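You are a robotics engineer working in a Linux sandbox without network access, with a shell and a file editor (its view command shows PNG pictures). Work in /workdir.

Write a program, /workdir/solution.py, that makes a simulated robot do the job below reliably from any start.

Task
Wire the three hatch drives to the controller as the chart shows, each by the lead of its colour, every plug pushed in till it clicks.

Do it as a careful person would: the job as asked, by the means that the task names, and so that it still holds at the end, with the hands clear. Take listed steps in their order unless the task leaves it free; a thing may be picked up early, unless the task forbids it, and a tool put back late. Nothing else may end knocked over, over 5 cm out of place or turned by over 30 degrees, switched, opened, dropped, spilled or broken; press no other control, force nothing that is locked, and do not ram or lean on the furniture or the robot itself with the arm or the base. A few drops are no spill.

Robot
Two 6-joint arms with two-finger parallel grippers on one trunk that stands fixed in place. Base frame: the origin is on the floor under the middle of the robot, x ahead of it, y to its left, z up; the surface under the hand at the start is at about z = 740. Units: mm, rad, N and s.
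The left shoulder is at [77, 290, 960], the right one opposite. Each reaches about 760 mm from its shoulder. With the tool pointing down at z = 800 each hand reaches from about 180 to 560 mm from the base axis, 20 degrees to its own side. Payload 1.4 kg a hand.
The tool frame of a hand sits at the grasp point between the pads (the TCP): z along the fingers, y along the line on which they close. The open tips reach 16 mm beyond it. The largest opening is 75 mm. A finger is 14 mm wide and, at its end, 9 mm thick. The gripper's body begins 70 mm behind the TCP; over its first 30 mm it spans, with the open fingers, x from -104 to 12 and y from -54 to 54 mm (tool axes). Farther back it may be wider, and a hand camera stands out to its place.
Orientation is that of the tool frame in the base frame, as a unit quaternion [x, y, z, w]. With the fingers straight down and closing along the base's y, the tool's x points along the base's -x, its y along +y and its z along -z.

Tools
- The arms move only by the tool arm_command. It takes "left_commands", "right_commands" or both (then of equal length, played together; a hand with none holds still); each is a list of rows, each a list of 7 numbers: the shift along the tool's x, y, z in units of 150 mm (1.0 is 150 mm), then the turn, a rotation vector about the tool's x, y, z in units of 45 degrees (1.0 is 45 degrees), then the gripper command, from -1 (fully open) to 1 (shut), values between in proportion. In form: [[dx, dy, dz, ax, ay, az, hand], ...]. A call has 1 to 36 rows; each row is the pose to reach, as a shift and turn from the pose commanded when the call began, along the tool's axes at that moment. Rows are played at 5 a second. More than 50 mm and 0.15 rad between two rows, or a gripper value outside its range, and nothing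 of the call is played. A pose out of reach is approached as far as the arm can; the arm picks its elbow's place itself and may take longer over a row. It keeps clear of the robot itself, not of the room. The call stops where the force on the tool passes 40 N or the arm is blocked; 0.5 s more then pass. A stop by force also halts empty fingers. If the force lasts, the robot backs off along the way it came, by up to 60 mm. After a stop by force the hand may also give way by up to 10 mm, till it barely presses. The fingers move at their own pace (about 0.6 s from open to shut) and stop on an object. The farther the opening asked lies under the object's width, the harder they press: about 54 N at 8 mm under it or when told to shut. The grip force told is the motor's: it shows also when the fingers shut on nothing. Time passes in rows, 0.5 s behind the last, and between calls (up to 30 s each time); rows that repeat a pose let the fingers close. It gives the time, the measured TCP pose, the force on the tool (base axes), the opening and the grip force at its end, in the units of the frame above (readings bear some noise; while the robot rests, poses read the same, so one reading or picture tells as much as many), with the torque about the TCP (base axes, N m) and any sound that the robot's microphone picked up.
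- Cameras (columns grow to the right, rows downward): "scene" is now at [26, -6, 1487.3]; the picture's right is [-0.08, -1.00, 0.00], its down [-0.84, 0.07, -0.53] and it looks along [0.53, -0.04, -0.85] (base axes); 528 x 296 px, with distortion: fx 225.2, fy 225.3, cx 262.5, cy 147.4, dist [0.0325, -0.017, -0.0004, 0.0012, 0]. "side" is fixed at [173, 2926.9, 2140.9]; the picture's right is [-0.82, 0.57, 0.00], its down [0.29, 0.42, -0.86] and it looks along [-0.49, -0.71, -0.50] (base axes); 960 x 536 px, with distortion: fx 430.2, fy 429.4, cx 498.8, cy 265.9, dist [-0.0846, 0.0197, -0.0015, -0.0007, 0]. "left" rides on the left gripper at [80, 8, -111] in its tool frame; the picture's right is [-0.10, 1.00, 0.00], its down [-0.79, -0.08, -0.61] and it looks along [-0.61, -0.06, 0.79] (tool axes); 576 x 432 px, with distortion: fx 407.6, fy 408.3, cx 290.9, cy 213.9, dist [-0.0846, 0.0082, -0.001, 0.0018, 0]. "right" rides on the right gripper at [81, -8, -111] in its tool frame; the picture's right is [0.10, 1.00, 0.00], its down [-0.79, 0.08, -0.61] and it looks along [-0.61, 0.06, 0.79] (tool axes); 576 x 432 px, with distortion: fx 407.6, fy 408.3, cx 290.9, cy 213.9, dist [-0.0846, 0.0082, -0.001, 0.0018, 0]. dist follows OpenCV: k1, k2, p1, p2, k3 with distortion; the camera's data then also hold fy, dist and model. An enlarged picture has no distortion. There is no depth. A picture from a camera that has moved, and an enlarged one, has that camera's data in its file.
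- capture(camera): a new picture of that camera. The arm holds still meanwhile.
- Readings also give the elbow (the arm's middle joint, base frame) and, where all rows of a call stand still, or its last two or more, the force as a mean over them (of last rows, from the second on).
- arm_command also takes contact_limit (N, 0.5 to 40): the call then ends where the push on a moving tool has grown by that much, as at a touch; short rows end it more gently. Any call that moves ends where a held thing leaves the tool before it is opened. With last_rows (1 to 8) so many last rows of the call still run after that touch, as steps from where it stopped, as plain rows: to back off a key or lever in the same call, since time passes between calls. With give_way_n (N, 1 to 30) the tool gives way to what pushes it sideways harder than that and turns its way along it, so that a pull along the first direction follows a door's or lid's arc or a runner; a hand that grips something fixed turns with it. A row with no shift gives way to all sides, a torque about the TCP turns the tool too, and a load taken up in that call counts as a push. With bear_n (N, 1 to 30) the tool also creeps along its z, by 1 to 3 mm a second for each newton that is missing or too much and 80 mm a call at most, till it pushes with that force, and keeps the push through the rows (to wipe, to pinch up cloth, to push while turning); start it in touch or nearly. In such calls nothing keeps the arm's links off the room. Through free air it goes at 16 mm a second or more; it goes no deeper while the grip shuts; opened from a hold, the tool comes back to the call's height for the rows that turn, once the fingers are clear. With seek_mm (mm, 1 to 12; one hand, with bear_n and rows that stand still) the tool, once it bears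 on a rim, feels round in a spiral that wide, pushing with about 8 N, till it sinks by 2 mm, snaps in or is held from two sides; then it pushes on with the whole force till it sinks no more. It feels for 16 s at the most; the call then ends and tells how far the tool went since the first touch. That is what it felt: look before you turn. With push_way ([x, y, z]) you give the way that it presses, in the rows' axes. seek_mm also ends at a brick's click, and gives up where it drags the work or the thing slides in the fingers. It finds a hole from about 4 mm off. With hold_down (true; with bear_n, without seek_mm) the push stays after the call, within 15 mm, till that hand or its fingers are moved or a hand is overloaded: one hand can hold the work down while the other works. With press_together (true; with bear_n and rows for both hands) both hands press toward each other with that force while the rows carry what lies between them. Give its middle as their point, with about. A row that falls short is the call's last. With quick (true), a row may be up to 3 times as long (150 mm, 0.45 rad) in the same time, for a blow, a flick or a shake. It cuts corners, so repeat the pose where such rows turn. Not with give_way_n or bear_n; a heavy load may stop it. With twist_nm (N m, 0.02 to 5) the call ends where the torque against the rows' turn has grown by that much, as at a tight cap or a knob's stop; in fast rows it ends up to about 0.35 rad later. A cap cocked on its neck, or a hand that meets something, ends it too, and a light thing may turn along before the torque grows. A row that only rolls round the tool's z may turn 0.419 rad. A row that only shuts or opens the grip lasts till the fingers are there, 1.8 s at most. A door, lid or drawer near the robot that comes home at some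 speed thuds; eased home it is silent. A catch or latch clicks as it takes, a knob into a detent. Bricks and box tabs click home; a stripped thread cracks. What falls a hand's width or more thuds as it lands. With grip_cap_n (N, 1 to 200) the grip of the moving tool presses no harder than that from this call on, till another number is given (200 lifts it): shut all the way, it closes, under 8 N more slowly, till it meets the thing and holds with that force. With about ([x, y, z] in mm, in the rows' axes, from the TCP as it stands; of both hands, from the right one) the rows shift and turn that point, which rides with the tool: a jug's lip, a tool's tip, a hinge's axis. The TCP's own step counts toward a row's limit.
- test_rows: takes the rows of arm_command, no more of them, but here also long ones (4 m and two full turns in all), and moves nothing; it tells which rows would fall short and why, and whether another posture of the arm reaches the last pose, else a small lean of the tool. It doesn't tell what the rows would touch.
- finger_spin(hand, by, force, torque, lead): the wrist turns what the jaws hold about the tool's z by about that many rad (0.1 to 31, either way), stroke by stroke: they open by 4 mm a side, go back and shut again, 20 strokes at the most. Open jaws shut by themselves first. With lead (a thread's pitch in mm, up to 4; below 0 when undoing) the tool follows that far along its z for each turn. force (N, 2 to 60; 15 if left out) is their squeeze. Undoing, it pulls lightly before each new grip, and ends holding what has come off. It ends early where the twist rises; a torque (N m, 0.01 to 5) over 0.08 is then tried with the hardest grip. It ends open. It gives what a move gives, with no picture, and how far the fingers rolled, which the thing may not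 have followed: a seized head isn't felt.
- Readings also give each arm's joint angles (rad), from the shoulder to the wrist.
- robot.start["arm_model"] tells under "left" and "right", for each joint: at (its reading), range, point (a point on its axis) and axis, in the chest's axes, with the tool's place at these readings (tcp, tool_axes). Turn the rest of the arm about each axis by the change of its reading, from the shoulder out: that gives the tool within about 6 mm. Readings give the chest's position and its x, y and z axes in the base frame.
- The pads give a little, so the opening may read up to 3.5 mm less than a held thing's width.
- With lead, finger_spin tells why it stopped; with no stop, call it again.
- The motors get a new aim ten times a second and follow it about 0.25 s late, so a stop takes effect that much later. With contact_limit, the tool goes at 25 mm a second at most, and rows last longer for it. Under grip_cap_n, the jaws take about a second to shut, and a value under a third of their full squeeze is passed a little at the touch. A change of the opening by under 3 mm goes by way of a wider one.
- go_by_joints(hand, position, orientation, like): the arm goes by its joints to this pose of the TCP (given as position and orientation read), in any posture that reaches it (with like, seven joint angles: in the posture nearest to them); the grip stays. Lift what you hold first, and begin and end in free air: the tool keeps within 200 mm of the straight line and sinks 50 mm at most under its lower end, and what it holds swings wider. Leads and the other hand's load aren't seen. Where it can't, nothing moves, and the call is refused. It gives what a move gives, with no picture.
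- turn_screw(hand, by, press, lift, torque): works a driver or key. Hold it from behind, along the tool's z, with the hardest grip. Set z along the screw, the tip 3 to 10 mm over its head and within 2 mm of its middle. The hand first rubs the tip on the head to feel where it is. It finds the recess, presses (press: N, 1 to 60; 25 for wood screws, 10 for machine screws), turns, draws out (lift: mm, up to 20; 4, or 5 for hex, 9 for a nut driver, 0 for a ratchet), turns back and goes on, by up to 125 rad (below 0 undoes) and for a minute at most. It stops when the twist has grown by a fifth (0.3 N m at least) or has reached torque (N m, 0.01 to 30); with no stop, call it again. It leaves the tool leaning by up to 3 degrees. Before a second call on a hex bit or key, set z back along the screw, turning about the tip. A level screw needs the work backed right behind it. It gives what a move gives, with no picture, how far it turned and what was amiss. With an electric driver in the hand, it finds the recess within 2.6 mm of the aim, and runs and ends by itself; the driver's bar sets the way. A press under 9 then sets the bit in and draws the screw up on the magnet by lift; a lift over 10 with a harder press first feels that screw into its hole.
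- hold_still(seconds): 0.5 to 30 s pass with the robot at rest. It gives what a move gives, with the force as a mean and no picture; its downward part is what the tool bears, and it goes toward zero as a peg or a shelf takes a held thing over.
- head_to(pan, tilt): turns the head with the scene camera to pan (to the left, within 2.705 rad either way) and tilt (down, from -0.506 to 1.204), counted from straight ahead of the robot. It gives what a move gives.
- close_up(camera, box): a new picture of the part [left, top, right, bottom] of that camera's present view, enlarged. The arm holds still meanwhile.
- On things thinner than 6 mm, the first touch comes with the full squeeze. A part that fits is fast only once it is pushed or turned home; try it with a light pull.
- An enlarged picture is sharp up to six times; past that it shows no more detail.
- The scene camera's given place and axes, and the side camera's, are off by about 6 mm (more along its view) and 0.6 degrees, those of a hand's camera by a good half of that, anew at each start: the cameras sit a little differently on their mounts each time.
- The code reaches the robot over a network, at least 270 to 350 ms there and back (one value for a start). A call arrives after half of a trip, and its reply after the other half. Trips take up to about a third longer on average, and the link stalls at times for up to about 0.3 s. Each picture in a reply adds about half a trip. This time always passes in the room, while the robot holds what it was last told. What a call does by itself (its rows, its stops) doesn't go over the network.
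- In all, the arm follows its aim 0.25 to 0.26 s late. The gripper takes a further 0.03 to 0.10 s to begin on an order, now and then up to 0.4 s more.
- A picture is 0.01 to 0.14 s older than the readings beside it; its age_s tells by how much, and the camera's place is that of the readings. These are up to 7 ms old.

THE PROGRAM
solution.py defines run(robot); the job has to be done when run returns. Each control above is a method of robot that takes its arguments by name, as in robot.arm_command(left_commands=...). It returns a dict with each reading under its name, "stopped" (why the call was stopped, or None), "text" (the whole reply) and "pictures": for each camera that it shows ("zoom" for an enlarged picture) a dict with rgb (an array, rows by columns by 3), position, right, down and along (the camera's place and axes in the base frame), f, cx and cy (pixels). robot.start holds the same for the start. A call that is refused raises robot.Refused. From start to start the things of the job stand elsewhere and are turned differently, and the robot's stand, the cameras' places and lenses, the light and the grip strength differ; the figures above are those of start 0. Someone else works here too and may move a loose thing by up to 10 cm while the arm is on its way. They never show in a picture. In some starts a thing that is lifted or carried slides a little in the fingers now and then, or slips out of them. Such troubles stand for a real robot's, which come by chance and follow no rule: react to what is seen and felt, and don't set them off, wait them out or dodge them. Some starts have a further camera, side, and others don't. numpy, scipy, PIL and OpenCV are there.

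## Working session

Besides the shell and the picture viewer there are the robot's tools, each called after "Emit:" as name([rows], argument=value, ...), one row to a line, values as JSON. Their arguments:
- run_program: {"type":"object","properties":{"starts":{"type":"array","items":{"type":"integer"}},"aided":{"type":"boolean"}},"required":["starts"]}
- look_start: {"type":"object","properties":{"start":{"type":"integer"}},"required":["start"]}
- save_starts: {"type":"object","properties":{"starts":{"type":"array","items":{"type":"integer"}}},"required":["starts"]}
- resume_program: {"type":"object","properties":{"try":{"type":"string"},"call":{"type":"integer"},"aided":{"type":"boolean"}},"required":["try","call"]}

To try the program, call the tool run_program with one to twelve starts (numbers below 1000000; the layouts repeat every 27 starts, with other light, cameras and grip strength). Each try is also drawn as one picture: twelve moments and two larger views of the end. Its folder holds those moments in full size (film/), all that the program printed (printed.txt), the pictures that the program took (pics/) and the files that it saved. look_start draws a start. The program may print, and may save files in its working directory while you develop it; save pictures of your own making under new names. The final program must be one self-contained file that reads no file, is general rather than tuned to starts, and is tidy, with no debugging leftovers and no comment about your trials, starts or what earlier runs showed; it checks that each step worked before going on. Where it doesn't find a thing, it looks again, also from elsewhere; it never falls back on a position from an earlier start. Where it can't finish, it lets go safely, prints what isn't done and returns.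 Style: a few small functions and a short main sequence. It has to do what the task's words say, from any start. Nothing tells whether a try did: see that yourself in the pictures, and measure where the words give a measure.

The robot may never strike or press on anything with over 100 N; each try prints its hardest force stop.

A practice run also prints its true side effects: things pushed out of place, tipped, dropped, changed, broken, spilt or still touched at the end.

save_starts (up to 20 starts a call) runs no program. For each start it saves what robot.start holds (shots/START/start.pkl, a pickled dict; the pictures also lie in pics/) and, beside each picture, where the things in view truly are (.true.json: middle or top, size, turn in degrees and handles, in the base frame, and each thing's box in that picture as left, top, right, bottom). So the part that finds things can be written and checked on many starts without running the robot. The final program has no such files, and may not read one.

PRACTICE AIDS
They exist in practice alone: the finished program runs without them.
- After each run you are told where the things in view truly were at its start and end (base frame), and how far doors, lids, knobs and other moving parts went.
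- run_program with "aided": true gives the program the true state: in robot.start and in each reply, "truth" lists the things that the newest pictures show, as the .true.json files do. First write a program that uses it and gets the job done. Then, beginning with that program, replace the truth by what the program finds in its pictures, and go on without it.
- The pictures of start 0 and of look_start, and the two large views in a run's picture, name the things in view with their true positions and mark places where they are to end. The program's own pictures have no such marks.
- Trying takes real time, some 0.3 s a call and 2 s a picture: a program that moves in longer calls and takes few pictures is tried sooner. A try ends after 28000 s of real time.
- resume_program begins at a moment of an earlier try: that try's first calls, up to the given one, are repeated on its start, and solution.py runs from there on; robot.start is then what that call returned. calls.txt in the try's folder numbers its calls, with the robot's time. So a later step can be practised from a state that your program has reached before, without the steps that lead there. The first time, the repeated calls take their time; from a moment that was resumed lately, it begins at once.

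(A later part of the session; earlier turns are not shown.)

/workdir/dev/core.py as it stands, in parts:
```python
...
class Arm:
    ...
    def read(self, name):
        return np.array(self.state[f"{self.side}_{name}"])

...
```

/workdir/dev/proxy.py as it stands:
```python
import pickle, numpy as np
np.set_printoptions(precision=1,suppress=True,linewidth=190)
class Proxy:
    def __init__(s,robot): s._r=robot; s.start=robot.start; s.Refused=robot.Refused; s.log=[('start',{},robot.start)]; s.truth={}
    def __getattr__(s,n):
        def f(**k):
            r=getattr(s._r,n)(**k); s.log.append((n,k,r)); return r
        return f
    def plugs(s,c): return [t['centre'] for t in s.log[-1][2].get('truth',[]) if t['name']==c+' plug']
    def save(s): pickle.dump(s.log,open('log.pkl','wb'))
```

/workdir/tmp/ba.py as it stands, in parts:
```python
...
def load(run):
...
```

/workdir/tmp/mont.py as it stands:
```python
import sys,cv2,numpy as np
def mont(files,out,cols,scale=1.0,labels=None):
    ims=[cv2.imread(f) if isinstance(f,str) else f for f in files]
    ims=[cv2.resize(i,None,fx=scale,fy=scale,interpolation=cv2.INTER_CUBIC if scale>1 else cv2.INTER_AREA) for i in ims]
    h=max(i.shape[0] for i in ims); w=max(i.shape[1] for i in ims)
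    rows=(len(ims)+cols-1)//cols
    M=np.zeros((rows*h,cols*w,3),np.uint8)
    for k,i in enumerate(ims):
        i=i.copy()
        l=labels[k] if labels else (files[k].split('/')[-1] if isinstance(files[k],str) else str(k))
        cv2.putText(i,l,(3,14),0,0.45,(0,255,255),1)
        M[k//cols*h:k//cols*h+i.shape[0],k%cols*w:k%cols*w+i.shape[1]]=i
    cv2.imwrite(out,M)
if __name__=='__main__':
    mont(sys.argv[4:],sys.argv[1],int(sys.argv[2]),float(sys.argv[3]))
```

View /workdir/start0/pics/000_scene.png

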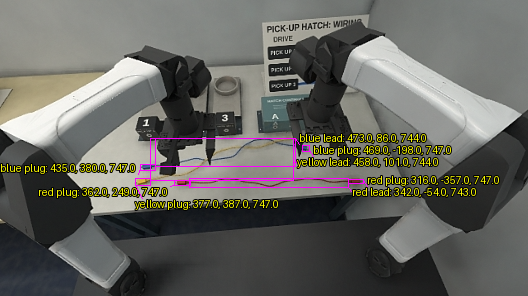

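```bash
cd /workdir && cat runs/013_start0/solution.py; echo ------; cat runs/017_start0/solution.py; echo -----; cat runs/017_start0/printed.txt | cut -c1-220 | tail -40
```

```text
import sys; sys.path.insert(0,'/workdir/dev')
import core
from core import *
from proxy import Proxy
core.BODY=np.array([15,7.1,7.1]); core.EDGE=2
def run(robot):
    robot=Proxy(robot)
    try: go(robot)
    finally: robot.save()
def short(r): return ' | '.join(l for l in r['text'].split('\n') if not any(l.startswith(k) for k in('right','chest','head','left_el','left_joint','left_grip','left_ori','left joints')))
def go(robot):
    st=dict(robot.start); a=Arm(robot,'left',st); b=Arm(robot,'right',st)
    b.move(np.array([280,-330,980.]),hand_axes(0,0))
    for p,yaw,pitch in[((290,250,990),0,0),((290,250,990),0,25),((300,330,950),35,5),((380,150,920),-10,25),((380,330,900),0,35),((330,250,900),80,20)]:
        a.move(np.array(p,float),hand_axes(yaw,pitch)); a.note(a.look())
    core.DEBUG=True
    m=[p for k,p in a.marks if k=='blue'][0]; sock=sorted([p for k,p in a.marks if k=='ring'],key=lambda p:-p[1])[2]
    P=38
    head=95; a.grip=1-2*32/75; G=np.array([6,0,16])-hand_axes(0,P).T@[-9,0,-4.5]; print(G)
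    for h in(70,25):
        R=hand_axes(head,P); a.move(m-R@G+UP*h,R,within=2)
        z=a.zoom(m,70); (x,share,_),=find_plugs(z,'blue'); print('plug',x,share,robot.plugs('blue'))
        m=x[:3]; head=x[3]
    a.look()
    R=hand_axes(head,P); a.move(m-R@G+UP*5,R,within=1,pace=8); a.zoom(m,70); a.move(m-R@G,R,pace=8); a.zoom(m,70); print('down',a.pose()[0],robot.plugs('blue'))
    r=a.open_to(0); print('shut',a.read('grip_width'),a.read('gripper_force')); a.zoom(m,70); print(robot.plugs('blue'))
    p,R=a.pose(); a.move(p+UP*70,R,pace=15); p,R=a.pose(); a.zoom(p+R@G,70); print('up',p+R@G,robot.plugs('blue'))
    R=hand_axes(0,P)
    a.move(sock-R@G+[-70,0,45],R,pace=15); a.look()
    for d in(70,50,36):
        a.move(sock-R@G+[-d,0,0],R,within=1.5,pace=10); a.look(); p,Q=a.pose(); a.zoom(sock+[-d/2,0,0],85); print('at',p+Q@G,robot.plugs('blue'))
    print([t for t in robot.log[-1][2]['truth'] if t['name']=='blue plug'][0],len(robot.log))
    def mv(d,n=2,**k):
        R=a.told_pose()[1]; r=a.send(np.array(d,float)@R,np.zeros(3),pace=2,**k)
        c=robot.close_up(camera='left',box=[200,100,400,250])
        print(np.round(d,1),short(r),robot.plugs('blue')[:1])
    for i in range(3): mv(np.array([520,90,781])-robot.plugs('blue')[0])
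    for i in range(12): mv([3,0,0])
    for i in range(8): mv([-4,0,0])
------
import sys; sys.path.insert(0,'/workdir/dev')
import core
from core import *
from proxy import Proxy
def run(robot):
    robot=Proxy(robot)
    try: go(robot)
    finally: robot.save()
K=np.array([80,80,80,10,10,10.])
def go(robot):
    st=dict(robot.start); a=Arm(robot,'left',st); a.grip=1
    p0,A0=a.told_pose(); n0=a.now(); tip=n0['tcp']+[30,0,-15]
    cp,cA=n0['tcp'],n0['axes']
    def push(s,F,rows=3,look=True):
        nonlocal cp,cA
        q=a.angles_for(n0['tcp']+s,n0['axes']); n=a.posture(q)
        tau=np.cross(n['spindles'],tip+s-n['pivots'])@[F,0,0]/1000
        n=a.posture(q+tau/K); d=n['tcp']-cp
        r=a.send(d@cA,turn_vector(cA.T@n['axes']),pace=np.linalg.norm(d)/rows+.01); cp,cA=n['tcp'],n['axes']
        if r['stopped']: cp,cA=a.now()['tcp'],a.now()['axes']
        if not look: return
        c=robot.close_up(camera='left',box=[200,100,400,250])
        t=[t for t in c['truth'] if t['name']=='blue plug'][0]
        return f"{t['centre']} {t['tilt']} {a.now()['tcp']-n0['tcp']} {'snap' in r['text']}"
    for y,z in((2,0),(3.5,0),(5,0),(-2,0),(-3.5,0),(0,2),(0,3.5),(0,-2),(0,-3.5),(0,-5)):
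        push([-8,y,z],0,look=False); s=push([1,y,z],0); s2=push([6,y,z],2); print(y,z,s,'>',s2,'>',push([9,y,z],6,6))
        push([3,y,z],0,look=False);push([-4,y,z],-3,look=False)
-----
2 0 [521.0, 92.0, 780.0] 92 [ 1.1  2.3 -0.1] False > [526.0, 90.0, 782.0] 90 [6.3 1.6 1.8] False > [528.0, 90.0, 782.0] 90 [9.2 2.2 2.2] False
3.5 0 [520.0, 92.0, 780.0] 90 [-0.2  2.3 -0.6] False > [526.0, 90.0, 782.0] 90 [6.7 2.1 2.6] False > [528.0, 90.0, 782.0] 90 [9.8 2.6 2.9] False
5 0 [519.0, 95.0, 779.0] 89 [-0.7  5.5 -1.5] False > [525.0, 94.0, 782.0] 90 [5.7 5.3 2.4] False > [525.0, 94.0, 782.0] 89 [7.  6.8 2.1] False
-2 0 [522.0, 89.0, 780.0] 89 [ 1.5 -1.1  0.3] False > [526.0, 90.0, 782.0] 90 [5.9 0.4 1.9] False > [528.0, 90.0, 782.0] 90 [10.   1.7  2.4] False
-3.5 0 [528.0, 90.0, 782.0] 91 [ 6.4 -1.9  1. ] False > [528.0, 90.0, 782.0] 90 [8.  0.7 1.3] False > [528.0, 90.0, 782.0] 90 [10.1  1.5  2.8] False
0 2 [527.0, 90.0, 782.0] 91 [ 6.2 -0.7  1.7] False > [527.0, 90.0, 782.0] 90 [7.8 1.5 1.8] False > [528.0, 90.0, 782.0] 90 [9.5 1.9 2.8] False
0 3.5 [521.0, 90.0, 782.0] 89 [1.  1.2 1.4] False > [526.0, 90.0, 783.0] 88 [6.3 0.9 3.4] False > [528.0, 90.0, 783.0] 88 [9.6 2.2 3.8] False
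0 -2 [521.0, 90.0, 777.0] 83 [ 0.9  1.1 -2.6] False > [525.0, 89.0, 779.0] 83 [ 5.8 -0.3  0.1] False > [525.0, 89.0, 779.0] 83 [7.4 1.1 0.6] False
0 -3.5 [520.0, 90.0, 774.0] 83 [ 0.6  1.2 -5.5] False > [525.0, 89.0, 776.0] 83 [ 5.7 -0.1 -2.7] False > [525.0, 89.0, 776.0] 83 [ 7.7  1.2 -1.6] False
0 -5 [521.0, 91.0, 773.0] 83 [ 1.1  0.9 -6.7] False > [524.0, 90.0, 775.0] 83 [ 5.6  0.8 -3.9] False > [525.0, 90.0, 775.0] 82 [ 7.7  2.1 -2.8] False
```

```bash
cd /workdir && python3 tmp/mont.py tmp/m.png 3 0.9 runs/013_start0/pics/{024_left,023_zoom,034_zoom,051_left,052_zoom,055_zoom}.png; python3 - <<'E'
import pickle,numpy as np
np.set_printoptions(precision=1,suppress=True,linewidth=190)
P=pickle.load(open('tmp/poses.pkl','rb'))
print(P[0].keys()); print(P[0])
log=pickle.load(open('runs/017_start0/log.pkl','rb'))
print(log[-1][2]['text']); print(log[-1][2].keys()); print(log[0][2].keys())
import json
print(json.load(open('shots/0/pics/000_scene.true.json')) if __import__('os').path.exists('shots/0/pics/000_scene.true.json') else __import__('os').listdir('shots/0/pics'))
E
```

```text
dict_keys(['plugs', 'errors'])
{'plugs': {('red', 'left'): (362.0, 249.0, 747.0, np.float64(86.15619978209777), 2), ('red', 'right'): (316.0, -357.0, 747.0, np.float64(265.49650318329685), 3), ('yellow', 'left'): (377.0, 387.0, 747.0, np.float64(101.56813924483764), 3), ('yellow', 'right'): (517.0, -192.0, 748.0, np.float64(275.00343221170016), 5), ('blue', 'left'): (435.0, 380.0, 747.0, np.float64(91.08450908267803), 3), ('blue', 'right'): (469.0, -198.0, 747.0, np.float64(250.08646923843213), 5)}, 'errors': {'left': array([-0.3,  1. , -2.4,  3.7, -1.1, -0.9,  0.1,  0.1,  0. ,  0.1, -0.6,  0.2,  0.9,  0.2, -0.1,  0.2,  0.7,  0.4, -3.2, -0.1, -0. , -0. ]), 'right': array([ 0. , -0.3,  0.1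, -0.7, -0.3, -1.6,  0. ,  0.1,  0.4,  0.2, -0.2,  0.1, -0.6, -0.1, -0.2,  0.3,  0. , -1.6, -1.4,  0.2, -0. , -0.1])}}
time_s: 169.8
left_position: [488.5, 87.6, 782.4]
left_orientation: [0.003, 0.949, 0.004, 0.316]
left_force: [1.8, -0.7, -1.0]
left_ft_torque: [0.0, -0.06, 0.01]
left_grip_width: 13.4
left_gripper_force: 53.7
left_joint angles: [0.531, 0.686, 0.0, 1.813, 0.072, 1.885, 0.433]
left_elbow: [218.3, 202.4, 1163.6]
right_position: [277.8, -330.6, 979.2]
right_orientation: [0.001, 1.0, -0.001, -0.002]
right_force: [0.8, 0.1, 0.3]
right_ft_torque: [-0.01, 0.0, 0.01]
right_grip_width: 74.9
right_gripper_force: 0.1
right_joint angles: [-0.115, -0.03, 0.0, 1.857, 1.316, 1.573, -0.113]
right_elbow: [71.4, -300.1, 1223.5]
left joints allow a turn about the tool's z of: [2.618, -1.571]
chest position: [-0.1, -0.0, 960.2]
chest axes: [[1.0, 0.0, 0.0], [0.0, 1.0, 0.0], [0.0, 0.0, 1.0]]
head pan, tilt: [-0.084, 1.007]
dict_keys(['stopped', 'text', 'time_s', 'left_position', 'left_orientation', 'left_force', 'left_ft_torque', 'left_grip_width', 'left_gripper_force', 'left_joint angles', 'left_elbow', 'right_position', 'right_orientation', 'right_force', 'right_ft_torque', 'right_grip_width', 'right_gripper_force', 'right_joint angles', 'right_elbow', "left joints allow a turn about the tool's z of", 'chest position', 'chest axes', 'head pan, tilt', 'truth', 'pictures'])
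dict_keys(['stopped', 'text', 'time_s', 'left_position', 'left_orientation', 'left_force', 'left_ft_torque', 'left_grip_width', 'left_gripper_force', 'left_joint angles', 'left_elbow', 'right_position', 'right_orientation', 'right_force', 'right_ft_torque', 'right_grip_width', 'right_gripper_force', 'right_joint angles', 'right_elbow', 'chest position', 'chest axes', 'head pan, tilt', '2.85 times; it has an f, cx and cy of its own', 'truth', 'pictures', 'arm_model'])
{'time_s': 0.0, 'things': [{'name': 'red lead', 'centre': [342.0, -54.0, 743.0], 'corners': [[318.0, -333.0, 747.0], [318.0, -333.0, 747.0], [360.0, 225.0, 747.0], [360.0, 225.0, 747.0]], 'top_z': 748.0, 'box': [189, 178, 348, 187]}, {'name': 'red plug', 'centre': [362.0, 249.0, 747.0], 'size': [15.0, 15.0, 52.0], 'yaw': 169.0, 'tilt': 90, 'foot_top_z': [740.0, 755.0], 'box': [174, 180, 190, 185]}, {'name': 'red plug', 'centre': [316.0, -357.0, 747.0], 'size': [15.0, 15.0, 52.0], 'yaw': -157.0, 'tilt': 90, 'foot_top_z': [740.0, 755.0], 'box': [348, 179, 363, 183]}, {'name': 'yellow lead', 'centre': [458.0, 101.0, 744.0], 'corners': [[382.0, 364.0, 748.0], [515.0, -169.0, 748.0], [515.0, -169.0, 748.0], [382.0, 364.0, 748.0]], 'top_z': 748.0, 'box': [150, 138, 293, 180]}, {'name': 'yellow plug', 'centre': [377.0, 387.0, 747.0], 'size': [15.0, 15.0, 52.0], 'yaw': 36.0, 'tilt': 90, 'foot_top_z': [740.0, 755.0], 'box': [135, 178, 150, 185]}, {'name': 'yellow plug', 'centre': [517.0, -192.0, 748.0], 'size': [15.0, 15.0, 52.0], 'yaw': -86.0, 'tilt': 90, 'foot_top_z': [740.0, 755.0]}, {'name': 'blue lead', 'centre': [473.0, 86.0, 744.0], 'corners': [[436.0, 357.0, 747.0], [477.0, -175.0, 747.0], [477.0, -175.0, 747.0], [436.0, 357.0, 747.0]], 'top_z': 748.0, 'box': [155, 138, 295, 166]}, {'name': 'blue plug', 'centre':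 [435.0, 380.0, 747.0], 'size': [15.0, 15.0, 52.0], 'yaw': -47.0, 'tilt': 90, 'foot_top_z': [740.0, 755.0], 'box': [140, 164, 155, 170]}, {'name': 'blue plug', 'centre': [469.0, -198.0, 747.0], 'size': [15.0, 15.0, 52.0], 'yaw': -85.0, 'tilt': 90, 'foot_top_z': [740.0, 755.0], 'box': [302, 145, 309, 151]}]}
```

View /workdir/tmp/m.png

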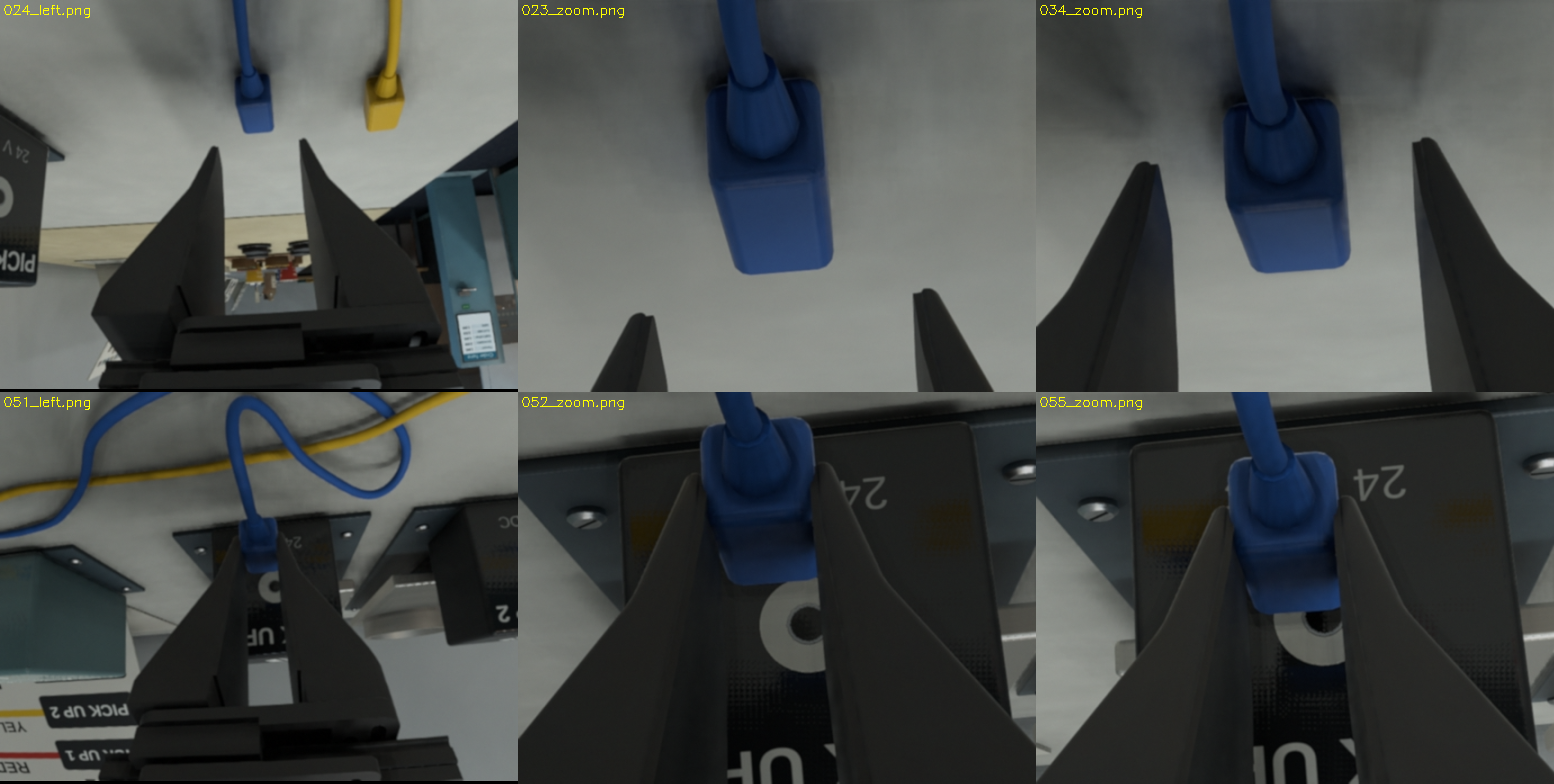

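```bash
cd /workdir && cat runs/016_start0/solution.py; cat runs/016_start0/printed.txt | cut -c1-200 | tail -30; python3 tmp/mont.py tmp/m2.png 4 0.8 runs/018_start{0,1,11,12,19,2}/pics/00[1-9]_right.png
```

```text
import sys; sys.path.insert(0,'/workdir/dev')
import core
from core import *
from proxy import Proxy
def run(robot):
    robot=Proxy(robot)
    try: go(robot)
    finally: robot.save()
def short(r): return ' | '.join(l for l in r['text'].split('\n') if not any(l.startswith(k) for k in('right','chest','head','left_el','left_joint','left_grip','left_ori','left joints','time','left_ft','stops so')))
K=np.array([80,80,80,10,10,10.])
def go(robot):
    st=dict(robot.start); a=Arm(robot,'left',st); a.grip=1
    p0,A0=a.told_pose(); n0=a.now(); tip=n0['tcp']+[30,0,-15]
    cp,cA=n0['tcp'],n0['axes']
    def push(s,F,rows=3):
        nonlocal cp,cA
        q=a.angles_for(n0['tcp']+[s,0,1],n0['axes']); n=a.posture(q)
        tau=np.cross(n['spindles'],tip+[s,0,0]-n['pivots'])@[F,0,0]/1000
        n=a.posture(q+tau/K); d=n['tcp']-cp
        r=a.send(d@cA,turn_vector(cA.T@n['axes']),pace=np.linalg.norm(d)/rows+.01); cp,cA=n['tcp'],n['axes']
        lag=(cp-a.now()['tcp'],np.degrees(np.linalg.norm(turn_vector(cA@a.now()['axes'].T))))
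        if r['stopped']: cp,cA=a.now()['tcp'],a.now()['axes']
        c=robot.close_up(camera='left',box=[200,100,400,250])
        t=[t for t in c['truth'] if t['name']=='blue plug'][0]
        print(s,F,lag[0],round(lag[1]),short(r).replace('left_',''),t['centre'],t['tilt']); return r
    for s,F in((4,0),(9,4),(13,8),(14,10),(14,12),(14,14),(14,16),(14,18),(14,20),(14,22),(14,24)):
        r=push(s,F)
        if r['stopped']: break
    push(14,0,6); push(14,12,3);push(14,0,6); push(14,12,12); push(14,0,6);push(14,20,4);push(14,0,6)
    for F in(-2,-4,-6,-8,-10): 
        if 'pop' in push(12,F)['text']: break
4 0 [-0.3 -0.5 -1.3] 0 position: [508.6, 81.9, 806.2] | force: [-3.5, 2.0, 0.5] [524.0, 89.0, 783.0] 92
9 4 [24.1 -4.2 18. ] 6 position: [512.9, 83.6, 806.1] | force: [-11.7, 2.8, 2.4] [527.0, 90.0, 782.0] 90
13 8 [48.1 -5.4 39.5] 13 position: [516.2, 84.3, 807.4] | force: [-13.3, 3.3, -0.3] [529.0, 90.0, 782.0] 89
14 10 [58.9 -5.9 51.2] 16 position: [516.9, 84.9, 807.4] | force: [-15.3, 3.0, 1.9] [529.0, 90.0, 782.0] 89
14 12 [67.7 -2.1 63.5] 19 position: [518.6, 82.4, 806.3] | force: [0.4, -1.2, -0.4] | heard: snap | stopped in row 3 (left hand): the arm was blocked; the commanded pose is now the measured one [534.0
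14 0 [ 0.2 -0.4 -0.6] 1 position: [518.4, 82.2, 805.8] | force: [0.9, -1.9, 4.0] [534.0, 90.0, 782.0] 89
14 12 [67.4 -3.1 64. ] 19 position: [518.5, 82.7, 806.3] | force: [0.7, -0.4, -0.1] | stopped in row 3 (left hand): the arm was blocked; the commanded pose is now the measured one [534.0, 90.0, 782.0]
14 0 [ 0.  -0.2 -1.4] 0 position: [518.1, 82.2, 806.0] | force: [0.6, 0.3, 0.8] [534.0, 90.0, 782.0] 90
14 12 [65.  -5.3 62.5] 18 position: [521.5, 85.3, 808.1] | force: [-11.9, 1.8, -0.6] [534.0, 90.0, 782.0] 90
14 0 [-0.1 -0.2 -1.4] 0 position: [518.4, 82.5, 806.2] | force: [0.3, 0.3, -0.2] [534.0, 90.0, 782.0] 90
14 20 [103.8   1.9 116.5] 31 position: [518.2, 83.2, 806.2] | force: [-0.4, 0.3, -2.9] | stopped in row 5 (left hand): the arm was blocked; the commanded pose is now the measured one [534.0, 90.0, 782
14 0 [ 0.5 -1.  -0.3] 1 position: [518.0, 82.8, 805.9] | force: [-0.6, -0.3, 0.5] [534.0, 90.0, 782.0] 90
12 -2 [-13.3   2.3  -9.6] 4 position: [517.3, 81.4, 805.5] | force: [1.8, -1.1, 0.6] [534.0, 90.0, 782.0] 90
12 -4 [-25.2   4.9 -17.2] 6 position: [516.2, 80.1, 804.9] | force: [-0.3, -0.4, 0.7] [534.0, 90.0, 782.0] 90
12 -6 [-37.5   7.7 -24.8] 9 position: [515.3, 79.2, 804.8] | force: [4.8, -0.4, 1.3] [534.0, 90.0, 782.0] 90
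12 -8 [-48.7  11.  -31. ] 12 position: [513.7, 79.1, 803.5] | force: [5.5, 0.0, 0.2] [534.0, 90.0, 782.0] 90
12 -10 [-62.1  13.9 -37.4] 15 position: [512.8, 78.4, 803.0] | force: [8.2, -1.4, 0.7] [534.0, 90.0, 782.0] 90
```

View /workdir/tmp/scenes0.png

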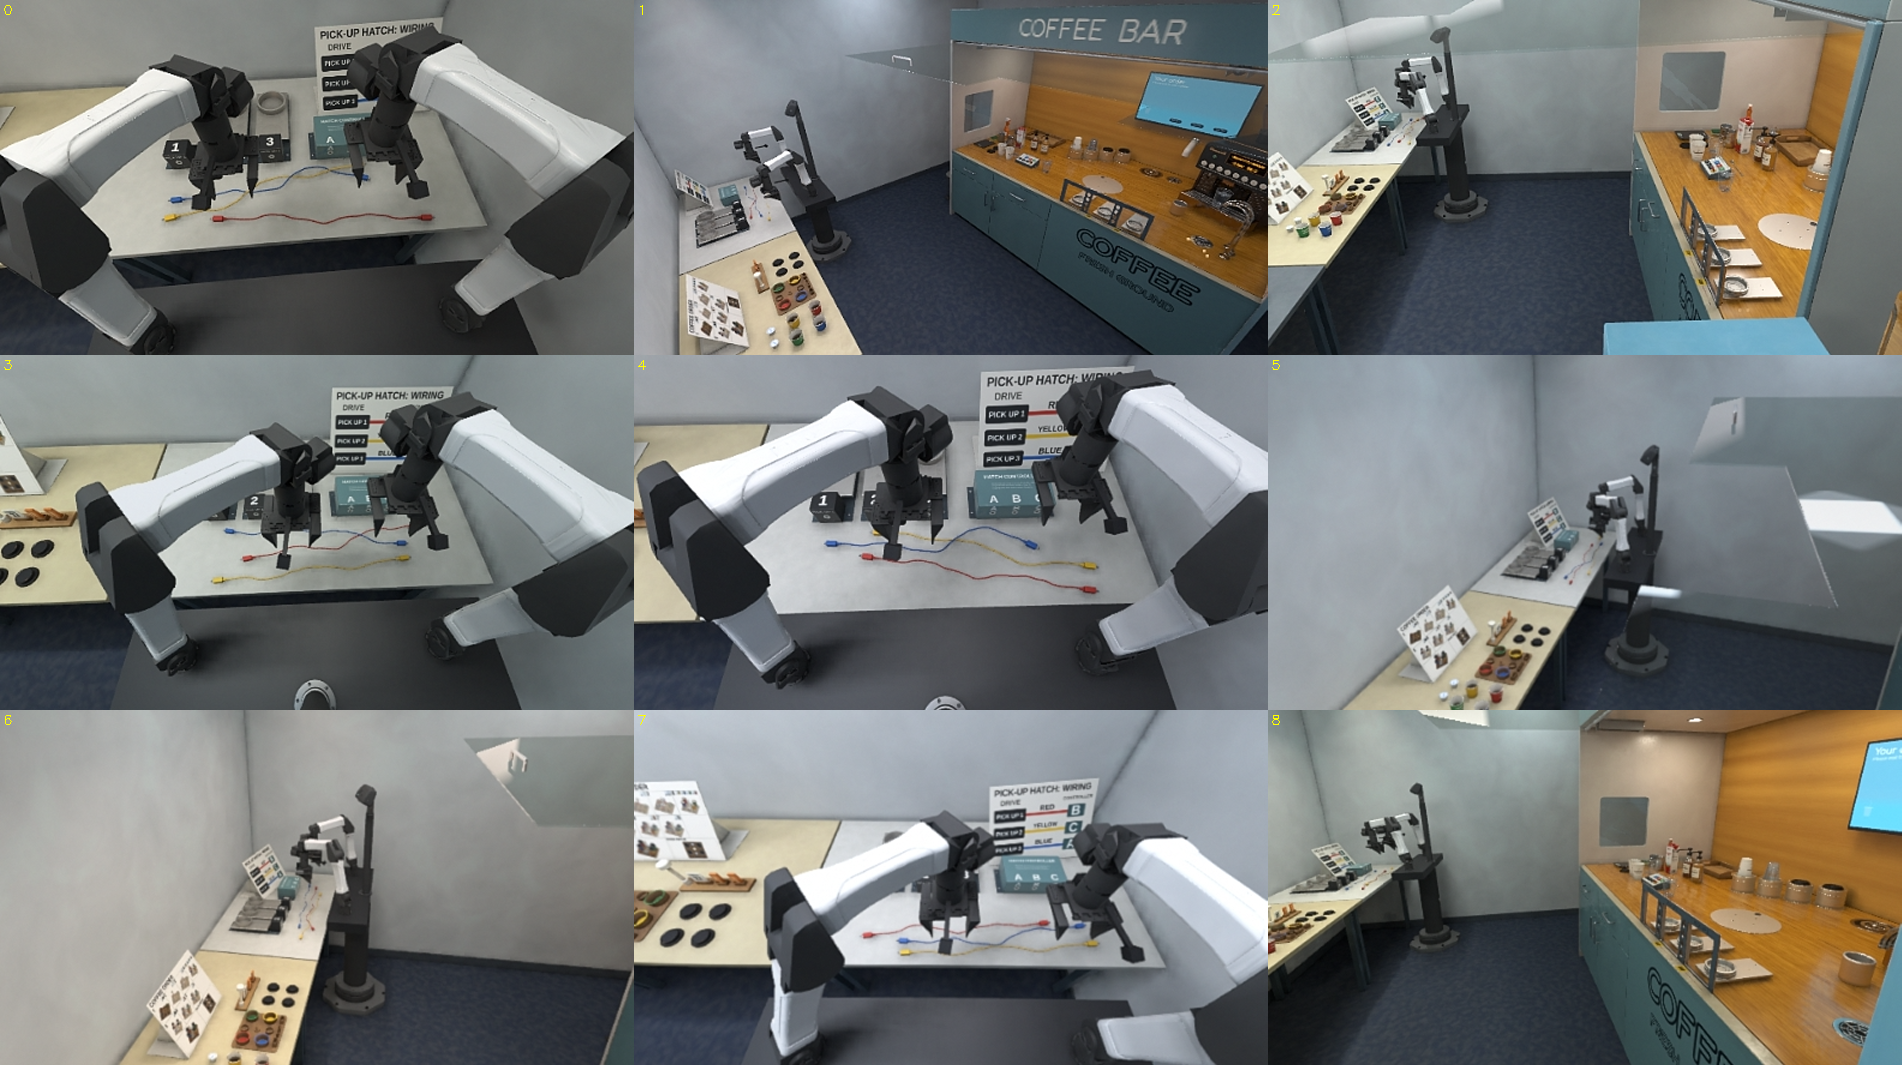

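```bash
cd /workdir && python3 - <<'E'
import pickle,numpy as np
np.set_printoptions(precision=2,suppress=True,linewidth=190)
for s in range(0,27,2):
    d=pickle.load(open(f'shots/{s}/start.pkl','rb')); p=d['pictures']['scene']; print(s,p['rgb'].shape,p['f'],p['position'],p['along'],d['head pan, tilt'],list(d['pictures']))
print(d['arm_model']['left'])
print(d['pictures']['left'].keys(), {k:v for k,v in d['pictures']['left'].items() if k!='rgb'})
E
```

```text
0 (296, 528, 3) 225.2 [  26.    -6.  1487.3] [ 0.53 -0.04 -0.85] [-0.084, 1.007] ['scene', 'right', 'left', 'side']Traceback (most recent call last):
  File "<stdin>", line 4, in <module>
KeyError: 'head pan, tilt'
```

```bash
cd /workdir && df -h /workdir | tail -1; du -sh runs; python3 - <<'E'
import pickle,numpy as np,cv2,glob,sys
sys.path.insert(0,'tmp')
from mont import mont
d=pickle.load(open('shots/0/start.pkl','rb'))
print(d['arm_model']['left']); print({k:v for k,v in d['pictures']['left'].items() if k!='rgb'})
fs=[sorted(glob.glob(f'runs/018_start{s}/pics/0*_right.png'))[-1] for s in (0,1,12,19)]
ims=[cv2.imread(f)[:260][::-1,::-1] for f in fs]
mont(ims,'tmp/m.png',2,1.5)
E
cat runs/018_start0/calls.txt; ls runs/018_start0/pics; ls -R shots/0 | head -30
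```

```text
/dev/vda        252G  2.7G   79G   4% /
1.2G	runs
{'at': [0.51138, 0.22113, 0.0, 1.53746, 1.3748, 1.57673, 0.51051], 'range': [[-2.58309, 3.01942], [-1.53589, 2.05949], [0.0, 0.0], [0.03491, 3.05433], [-1.53589, 1.53589], [0.03491, 3.10669], [-2.05949, 2.05949]], 'point': [[60.0, 300.0, -40.9], [77.4, 290.2, 0.0], [77.4, 290.2, 0.0], [127.9, 261.8, 257.6], [347.6, 138.6, 270.8], [382.6, 119.0, 197.1], [348.5, 138.3, 161.5]], 'axis': [[0.0, 0.0, -1.0], [0.4894, 0.8721, 0.0], [0.0, 0.0, 0.0], [0.4894, 0.8721, 0.0], [0.4894, 0.8721, 0.0], [0.872, -0.4894, 0.0082], [-0.01, -0.0011, 1.0]], 'slides': [False, False, False, False, False, False, False], 'tcp': [305.8, 138.5, 30.0], 'tool_axes': [[-1.0, 0.0008, -0.01], [0.0008, 1.0, 0.0011], [0.01, 0.0011, -1.0]]}
{'position': array([ 224.1,  146.1, 1100.5]), 'right': array([0.0988, 0.9951, 0.0019]), 'down': array([ 0.781 , -0.0787,  0.6197]), 'along': array([ 0.6167, -0.0597, -0.7849]), 'f': 407.6, 'cx': 290.9, 'cy': 213.9, 'fy': 408.3, 'dist': array([-0.0846,  0.0082, -0.001 ,  0.0018,  0.    ]), 'model': 'radial', 'age_s': 0.035}
1 2.5 s arm_command
2 5.4 s arm_command
3 5.7 s capture
4 7.2 s arm_command
5 7.5 s capture
000_left.json
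000_left.png
000_right.json
000_right.png
000_scene.json
000_scene.png
000_side.json
000_side.png
004_right.json
004_right.png
006_right.json
006_right.png
shots/0:
pics
start.pkl

shots/0/pics:
000_left.json
000_left.png
000_left.true.json
000_right.json
000_right.png
000_right.true.json
000_scene.json
000_scene.png
000_scene.true.json
000_side.json
000_side.png
000_side.true.json
```

View /workdir/tmp/m.png

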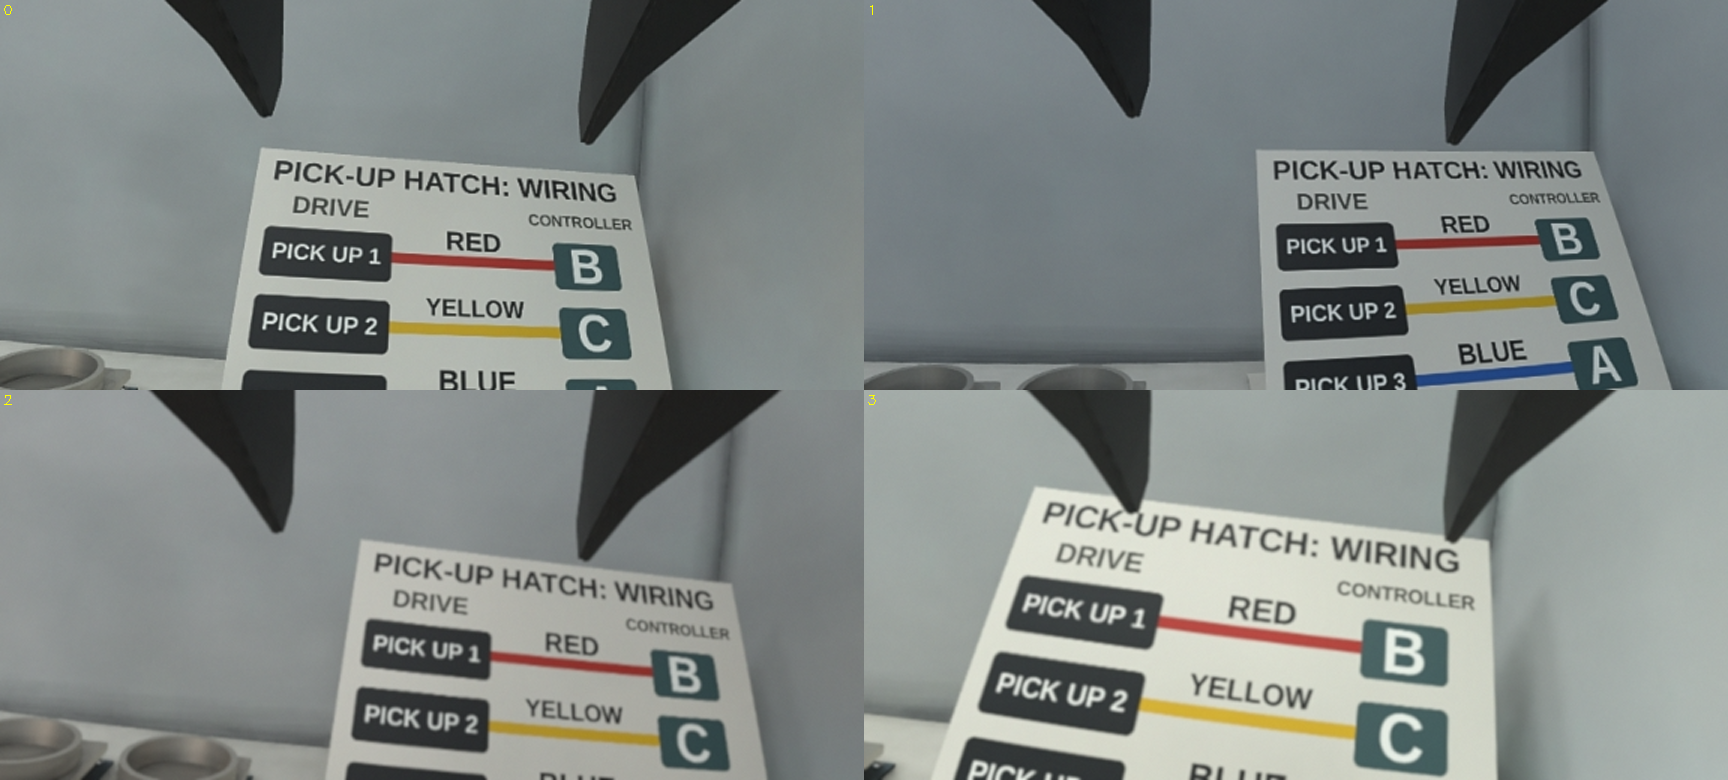

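```bash
cd /workdir && cat > dev/main.py <<'E'
"""Wire three hatch drives to their controller as the chart shows, guided by the two hand cameras.

Poses are 4 x 4 matrices in the base frame and lengths are in mm. A plug's frame lies in the middle of its body, with x
toward the pin. A hold is a plug's pose in the tool frame. The left hand serves the drives, the right the controller.
"""
from collections import namedtuple
from dataclasses import dataclass
from itertools import accumulate, combinations, product

import cv2
import numpy as np
from numpy.linalg import inv, norm
from scipy import ndimage
from scipy.spatial.transform import Rotation
import sys; sys.path.insert(0, "/workdir/dev"); import dbg  #D

TABLE = 740.0
PLUG_LEVEL = TABLE + 7.5
SOCKET_LEVEL = TABLE + 42
BOX_TOP = TABLE + 80
TRAVEL_LEVEL = BOX_TOP + 32
COLOURS = ("red", "yellow", "blue")
RING_RADIUS = 9.0
BODY, BODY_EDGE = np.array([15, 7.5, 7.5]), 2.0
GRIP_POINT = np.array([-7, 0, -4.5])  # where the fingertips' rear corners go, in the plug's frame
FINGERTIP = np.array([6.0, 0, 16])  # those corners in the tool frame
CLEAR_RAY = np.array([-0.41, 0, 0.912])  # a line of sight of the hand camera that passes the fingers
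JOINTS = [0, 1, 3, 4, 5, 6]
FRICTION = np.radians([0.29, 0.7, 0.6, 0.45, 0.37, 0.35])  # how far each joint trails its command
STIFFNESS = np.array([80e3, 80e3, 80e3, 10e3, 10e3, 10e3])  # N mm per rad
SURVEY = [(290, 250, 990, 0, 0), (290, 250, 990, 0, 25), (290, 250, 990, 0, 50), (300, 330, 950, 35, 5),
          (380, 150, 920, -10, 25), (380, 330, 900, 0, 35), (330, 250, 900, 80, 20), (280, 200, 930, -30, -10)]
MORE_SURVEY = [(340, y, 900, 0, pitch) for pitch in (30, 20) for y in (420, 300, 180, 60)]
TABLE_MAP = np.array([[1.0, 0, 120], [0, 1, -650], [0, 0, PLUG_LEVEL], [0, 0, 1]])  # map pixel to table point
TABLE_MAP_SIZE = (580, 1300)


class Trouble(Exception):
    """A step did not work."""


# Geometry

def turn(vector):
    vector = np.asarray(vector, float)
    angle = norm(vector, axis=-1)[..., None, None] + 1e-12
    cross = np.cross(np.eye(3), vector[..., None, :]) / angle
    return np.eye(3) + np.sin(angle) * cross + (1 - np.cos(angle)) * cross @ cross


def turn_vector(pose):
    return Rotation.from_matrix(pose[:3, :3]).as_rotvec()


def rigid(shift, axes=np.eye(3)):
    pose = np.zeros(np.shape(shift)[:-1] + (4, 4))
    pose[..., :3, :3], pose[..., :3, 3], pose[..., 3, 3] = axes, shift, 1
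    return pose


def frame(position, yaw=0.0, pitch=0.0, roll=0.0):
    yaw, pitch, roll = np.radians([yaw, pitch, roll])
    return rigid(position, turn([0, 0, yaw]) @ turn([0, -pitch, 0]) @ turn([roll, 0, 0]))


def hand(position, yaw=0.0, pitch=0.0):
    """Tool pose with the fingers leaning forward from straight down by pitch."""
    return frame(position, yaw, pitch) * [-1, 1, -1, 1]


def grasp(pitch, skew=0.0):
    """Tool pose in the frame of a plug that is gripped from behind and above."""
    return hand(GRIP_POINT, skew, pitch) @ rigid(-FINGERTIP)


def raised(pose, height):
    return rigid([0, 0, height]) @ pose


def overhead(pose):
    return raised(pose, max(0, TRAVEL_LEVEL - pose[2, 3]))


def heading(pose):
    return np.degrees(np.arctan2(pose[1, 0], pose[0, 0]))


def apply(pose, points):
    return (pose[..., :3, :3] @ np.asarray(points, float)[..., None])[..., 0] + pose[..., :3, 3]


def chain(pivots, turns):
    """Motion of each link when the joints at these pivots turn by these rotation vectors."""
    steps = rigid(pivots) @ rigid(0 * pivots, turn(turns)) @ rigid(-pivots)
    return np.array(list(accumulate(np.moveaxis(steps, -3, 0), np.matmul)))


def minimise(misfit, x, rounds):
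    """Robust Gauss-Newton; misfit gives the errors of the measurements and of the priors, in standard deviations."""
    for left in range(rounds, 0, -1):
        errors, priors = misfit(x)
        both = np.r_[errors, priors]
        slopes = np.array([(np.concatenate(misfit(x + step)) - both) * 1e3 for step in 1e-3 * np.eye(len(x))]).T
        weights = np.r_[1 / np.hypot(1, errors / (2 * left)), np.ones(len(priors))]
        x = x - np.linalg.lstsq(slopes * weights[:, None], both * weights, rcond=None)[0]
    return x


def body_points():
    ways = np.array([frame([0, 0, 0], yaw, pitch)[:3, 0] for yaw, pitch in product(range(5, 360, 10), range(-85, 90, 10))])
    return np.sign(ways) * (BODY - BODY_EDGE) + BODY_EDGE * ways


def finger_points(side, opening):
    tip, root = np.array([[6, 0, 16], [6, 7, 16], [-5, 7, 16], [-5, 0, 16]]), np.array([[12, 0, -62], [12, 20, -62], [-95, 20, -62], [-95, 0, -62]])
    return (np.linspace(tip, root, 40).reshape(-1, 3) + [0, opening / 2, 0]) * [1, side, 1]


BODY_POINTS = body_points()
RING_POINTS = turn(np.radians(np.arange(0, 360, 5))[:, None] * [1, 0, 0]) @ [0, 0, RING_RADIUS]
HOUSING_POINTS = np.array([*product(np.linspace(-104, 12, 9), np.linspace(-54, 54, 7), (-70, -100)), *product((40, 70, 100), (-28, 0, 28), (-92, -130))])


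def clearance(tool, opening, boxes):
    points = apply(tool, np.r_[finger_points(1, opening), finger_points(-1, opening), HOUSING_POINTS])[:, None]
    return np.maximum(boxes[:, 0] - points, points - boxes[:, 1]).max(2).min()


# Pictures

def camera_pose(data):
    return rigid(data["position"], np.array([data["right"], data["down"], data["along"]]).T)


class Picture:
    """An undistorted picture of a hand camera."""

    def __init__(self, data, arm):
        self.rgb = data["rgb"]
        self.lens = np.array([[data["f"], 0, data["cx"]], [0, data["f"], data["cy"]], [0, 0, 1]])
        if "dist" in data:
            given = self.lens + np.diag([0, data["fy"] - data["f"], 0])
            self.rgb = cv2.undistort(self.rgb, given, np.array(data["dist"], float), None, self.lens)
        self.posture, self.pose_read = arm.posture(arm.angles()), camera_pose(data)
        self.pose = true_camera(self.posture, self.pose_read, arm.errors)

    def project(self, points):
        local = apply(inv(self.pose), points) @ self.lens.T
        return local[..., :2] / local[..., 2:]

    def scale(self, point):
        """Pixels to the mm at that point; negative behind the camera."""
        return self.lens[0, 0] / apply(inv(self.pose), point)[2]

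    def on_level(self, pixel, level):
        ray = self.pose[:3, :3] @ inv(self.lens) @ [*pixel, 1]
        return self.pose[:3, 3] + ray * (level - self.pose[2, 3]) / ray[2]

    def table_map(self, image):
        to_pixel = self.lens @ (inv(self.pose) @ TABLE_MAP)[:3]
        return cv2.warpPerspective(image, to_pixel, TABLE_MAP_SIZE, flags=cv2.INTER_LINEAR | cv2.WARP_INVERSE_MAP)

    def channels(self):
        return cv2.GaussianBlur(self.rgb.astype(np.float32), (0, 0), 0.7).transpose(2, 0, 1) + 4

    def chroma(self, colour):
        r, g, b = self.channels()
        if colour == "red":
            return (r - np.maximum(g, b)) * (g - b < 0.25 * r)
        if colour == "yellow":
            return (np.minimum(r, 1.15 * g) - b) * (g - b > 0.25 * r) * (r > 0.9 * g)
        return 1.3 * (b - np.maximum(1.1 * r, g)) * (r < 0.6 * b)

    def mask(self, colour):
        return (self.chroma(colour) > 0.3 * np.maximum(self.channels().max(0), 45)).astype(np.uint8)

    def beside_fingers(self, tool, opening):
        covered = np.zeros(self.rgb.shape[:2], np.uint8)
        for side in (-1, 1):
            pixels = self.project(apply(tool, finger_points(side, opening)))
            cv2.fillConvexPoly(covered, cv2.convexHull(pixels.astype(np.int32)), 1)
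        return depth_inside(1 - covered) > 0.8 * self.scale(tool[:3, 3])


def depth_inside(mask):
    return cv2.distanceTransform(mask.astype(np.uint8), cv2.DIST_L2, 5)


def sample(image, pixels):
    return ndimage.map_coordinates(image.astype(np.float32), [pixels[..., 1], pixels[..., 0]], order=1, mode="nearest")


def outline(pixels, count=90):
    """Weights that blend the pixels into places spread round their hull, and the outward normals there."""
    first = cv2.convexHull(pixels.astype(np.float32), returnPoints=False)[:, 0]
    second = np.roll(first, -1)
    sides = pixels[second] - pixels[first]
    lengths = np.r_[0, np.cumsum(norm(sides, axis=1))]
    share, side = np.modf(np.interp((np.arange(count) + 0.5) / count * lengths[-1], lengths, np.arange(len(lengths))))
    side = side.astype(int)
    return np.c_[first[side], second[side]], np.c_[1 - share, share], sides[side, ::-1] * [1, -1] / norm(sides[side], axis=1)[:, None]


def fit_shape(picture, image, shape, pose_of, spread, reach, trusted):
    """Fit the outline of a convex shape to where image falls off. Gives its pose and the share of outline found."""
    x = np.zeros(len(spread))
    scale = picture.scale(pose_of(x)[:3, 3])
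    blur = max(1.0, 0.15 * scale)
    for span in np.geomspace(reach, 0.5, 6):
        pairs, weights, normals = outline(picture.project(apply(pose_of(x), shape)))
        points = (shape[pairs] * weights[..., None]).sum(1)
        rim = picture.project(apply(pose_of(x), points))
        offsets = np.arange(-span * scale - 2 * blur, span * scale + 2 * blur, blur / 4)
        lines = rim[:, None] + normals[:, None] * offsets[:, None]
        fall = -10 * ndimage.gaussian_filter1d(sample(image, lines), 4, order=1, mode="nearest") * sample(trusted, lines)
        best = (fall * np.exp(-0.5 * (offsets / offsets[-1]) ** 2)).argmax(1)
        seen = fall[np.arange(len(best)), best] > 0.08
        edges = rim + normals * offsets[best, None]

        def misfit(x):
            gaps = ((edges - picture.project(apply(pose_of(x), points))) * normals).sum(1)
            return gaps[seen] / max(0.5, 0.3 * span * scale), x / spread
        x = minimise(misfit, x, 2)
    dbg.fit(picture, picture.project(apply(pose_of(x), points)), edges[seen], (np.abs(misfit(x)[0]) < 2.5).sum() / len(seen))  #D
    return pose_of(x), (np.abs(misfit(x)[0]) < 2.5).sum() / len(seen)


def fit_plug(picture, colour, guess, spread, reach, trusted=True):
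    """Refine a plug's pose; spread tells how unsure its x, y, z, yaw, pitch and roll are."""
    chroma, mask = picture.chroma(colour), picture.mask(colour)
    if not mask.any():
        return guess, 0.0
    trusted = trusted & (depth_inside(mask) < 1 + 1.2 * picture.scale(guess[:3, 3]))
    image = chroma / np.percentile(chroma[mask > 0], 70)
    return fit_shape(picture, image, BODY_POINTS, lambda x: guess @ frame(x[:3], *x[3:]), spread, reach, trusted)


def fit_ring(picture, guess, spread, reach, trusted):
    for colour in COLOURS:
        trusted = trusted & (depth_inside(1 - picture.mask(colour)) > 0.8 * picture.scale(guess))
    image = np.log(picture.channels().min(0) + 10)
    pose, share = fit_shape(picture, image, RING_POINTS, lambda x: rigid(guess + x), spread, reach, trusted)
    return pose[:3, 3], share


def find_plugs(picture, colour):
    """Poses of the plugs of that colour that lie on the table, the best seen first."""
    room = depth_inside(picture.table_map(picture.mask(colour) * 255) > 127)
    labels, count = ndimage.label(room > 6.2)
    ways = np.radians(np.arange(0, 360, 3))
    tails = -np.arange(12, 30)[:, None, None] * np.c_[np.cos(ways), np.sin(ways)]
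    found = []
    for label in range(1, count + 1):
        core = np.argwhere(labels == label)
        if 8 < len(core) < 500:
            middle = np.average(core, 0, room[tuple(core.T)] - 6)[::-1]
            yaw = np.degrees(ways[sample(room, middle + tails).sum(0).argmax()])
            guess = frame((TABLE_MAP @ [*middle, 1])[:3], yaw)
            if picture.scale(guess[:3, 3]) > 0:
                found.append(fit_plug(picture, colour, guess, [5, 5, 0.3, 15, 0.1, 0.1], 3))
    return [plug for plug, share in sorted(found, key=lambda fit: -fit[1]) if share > 0.55]


def ring_between(outer, hole):
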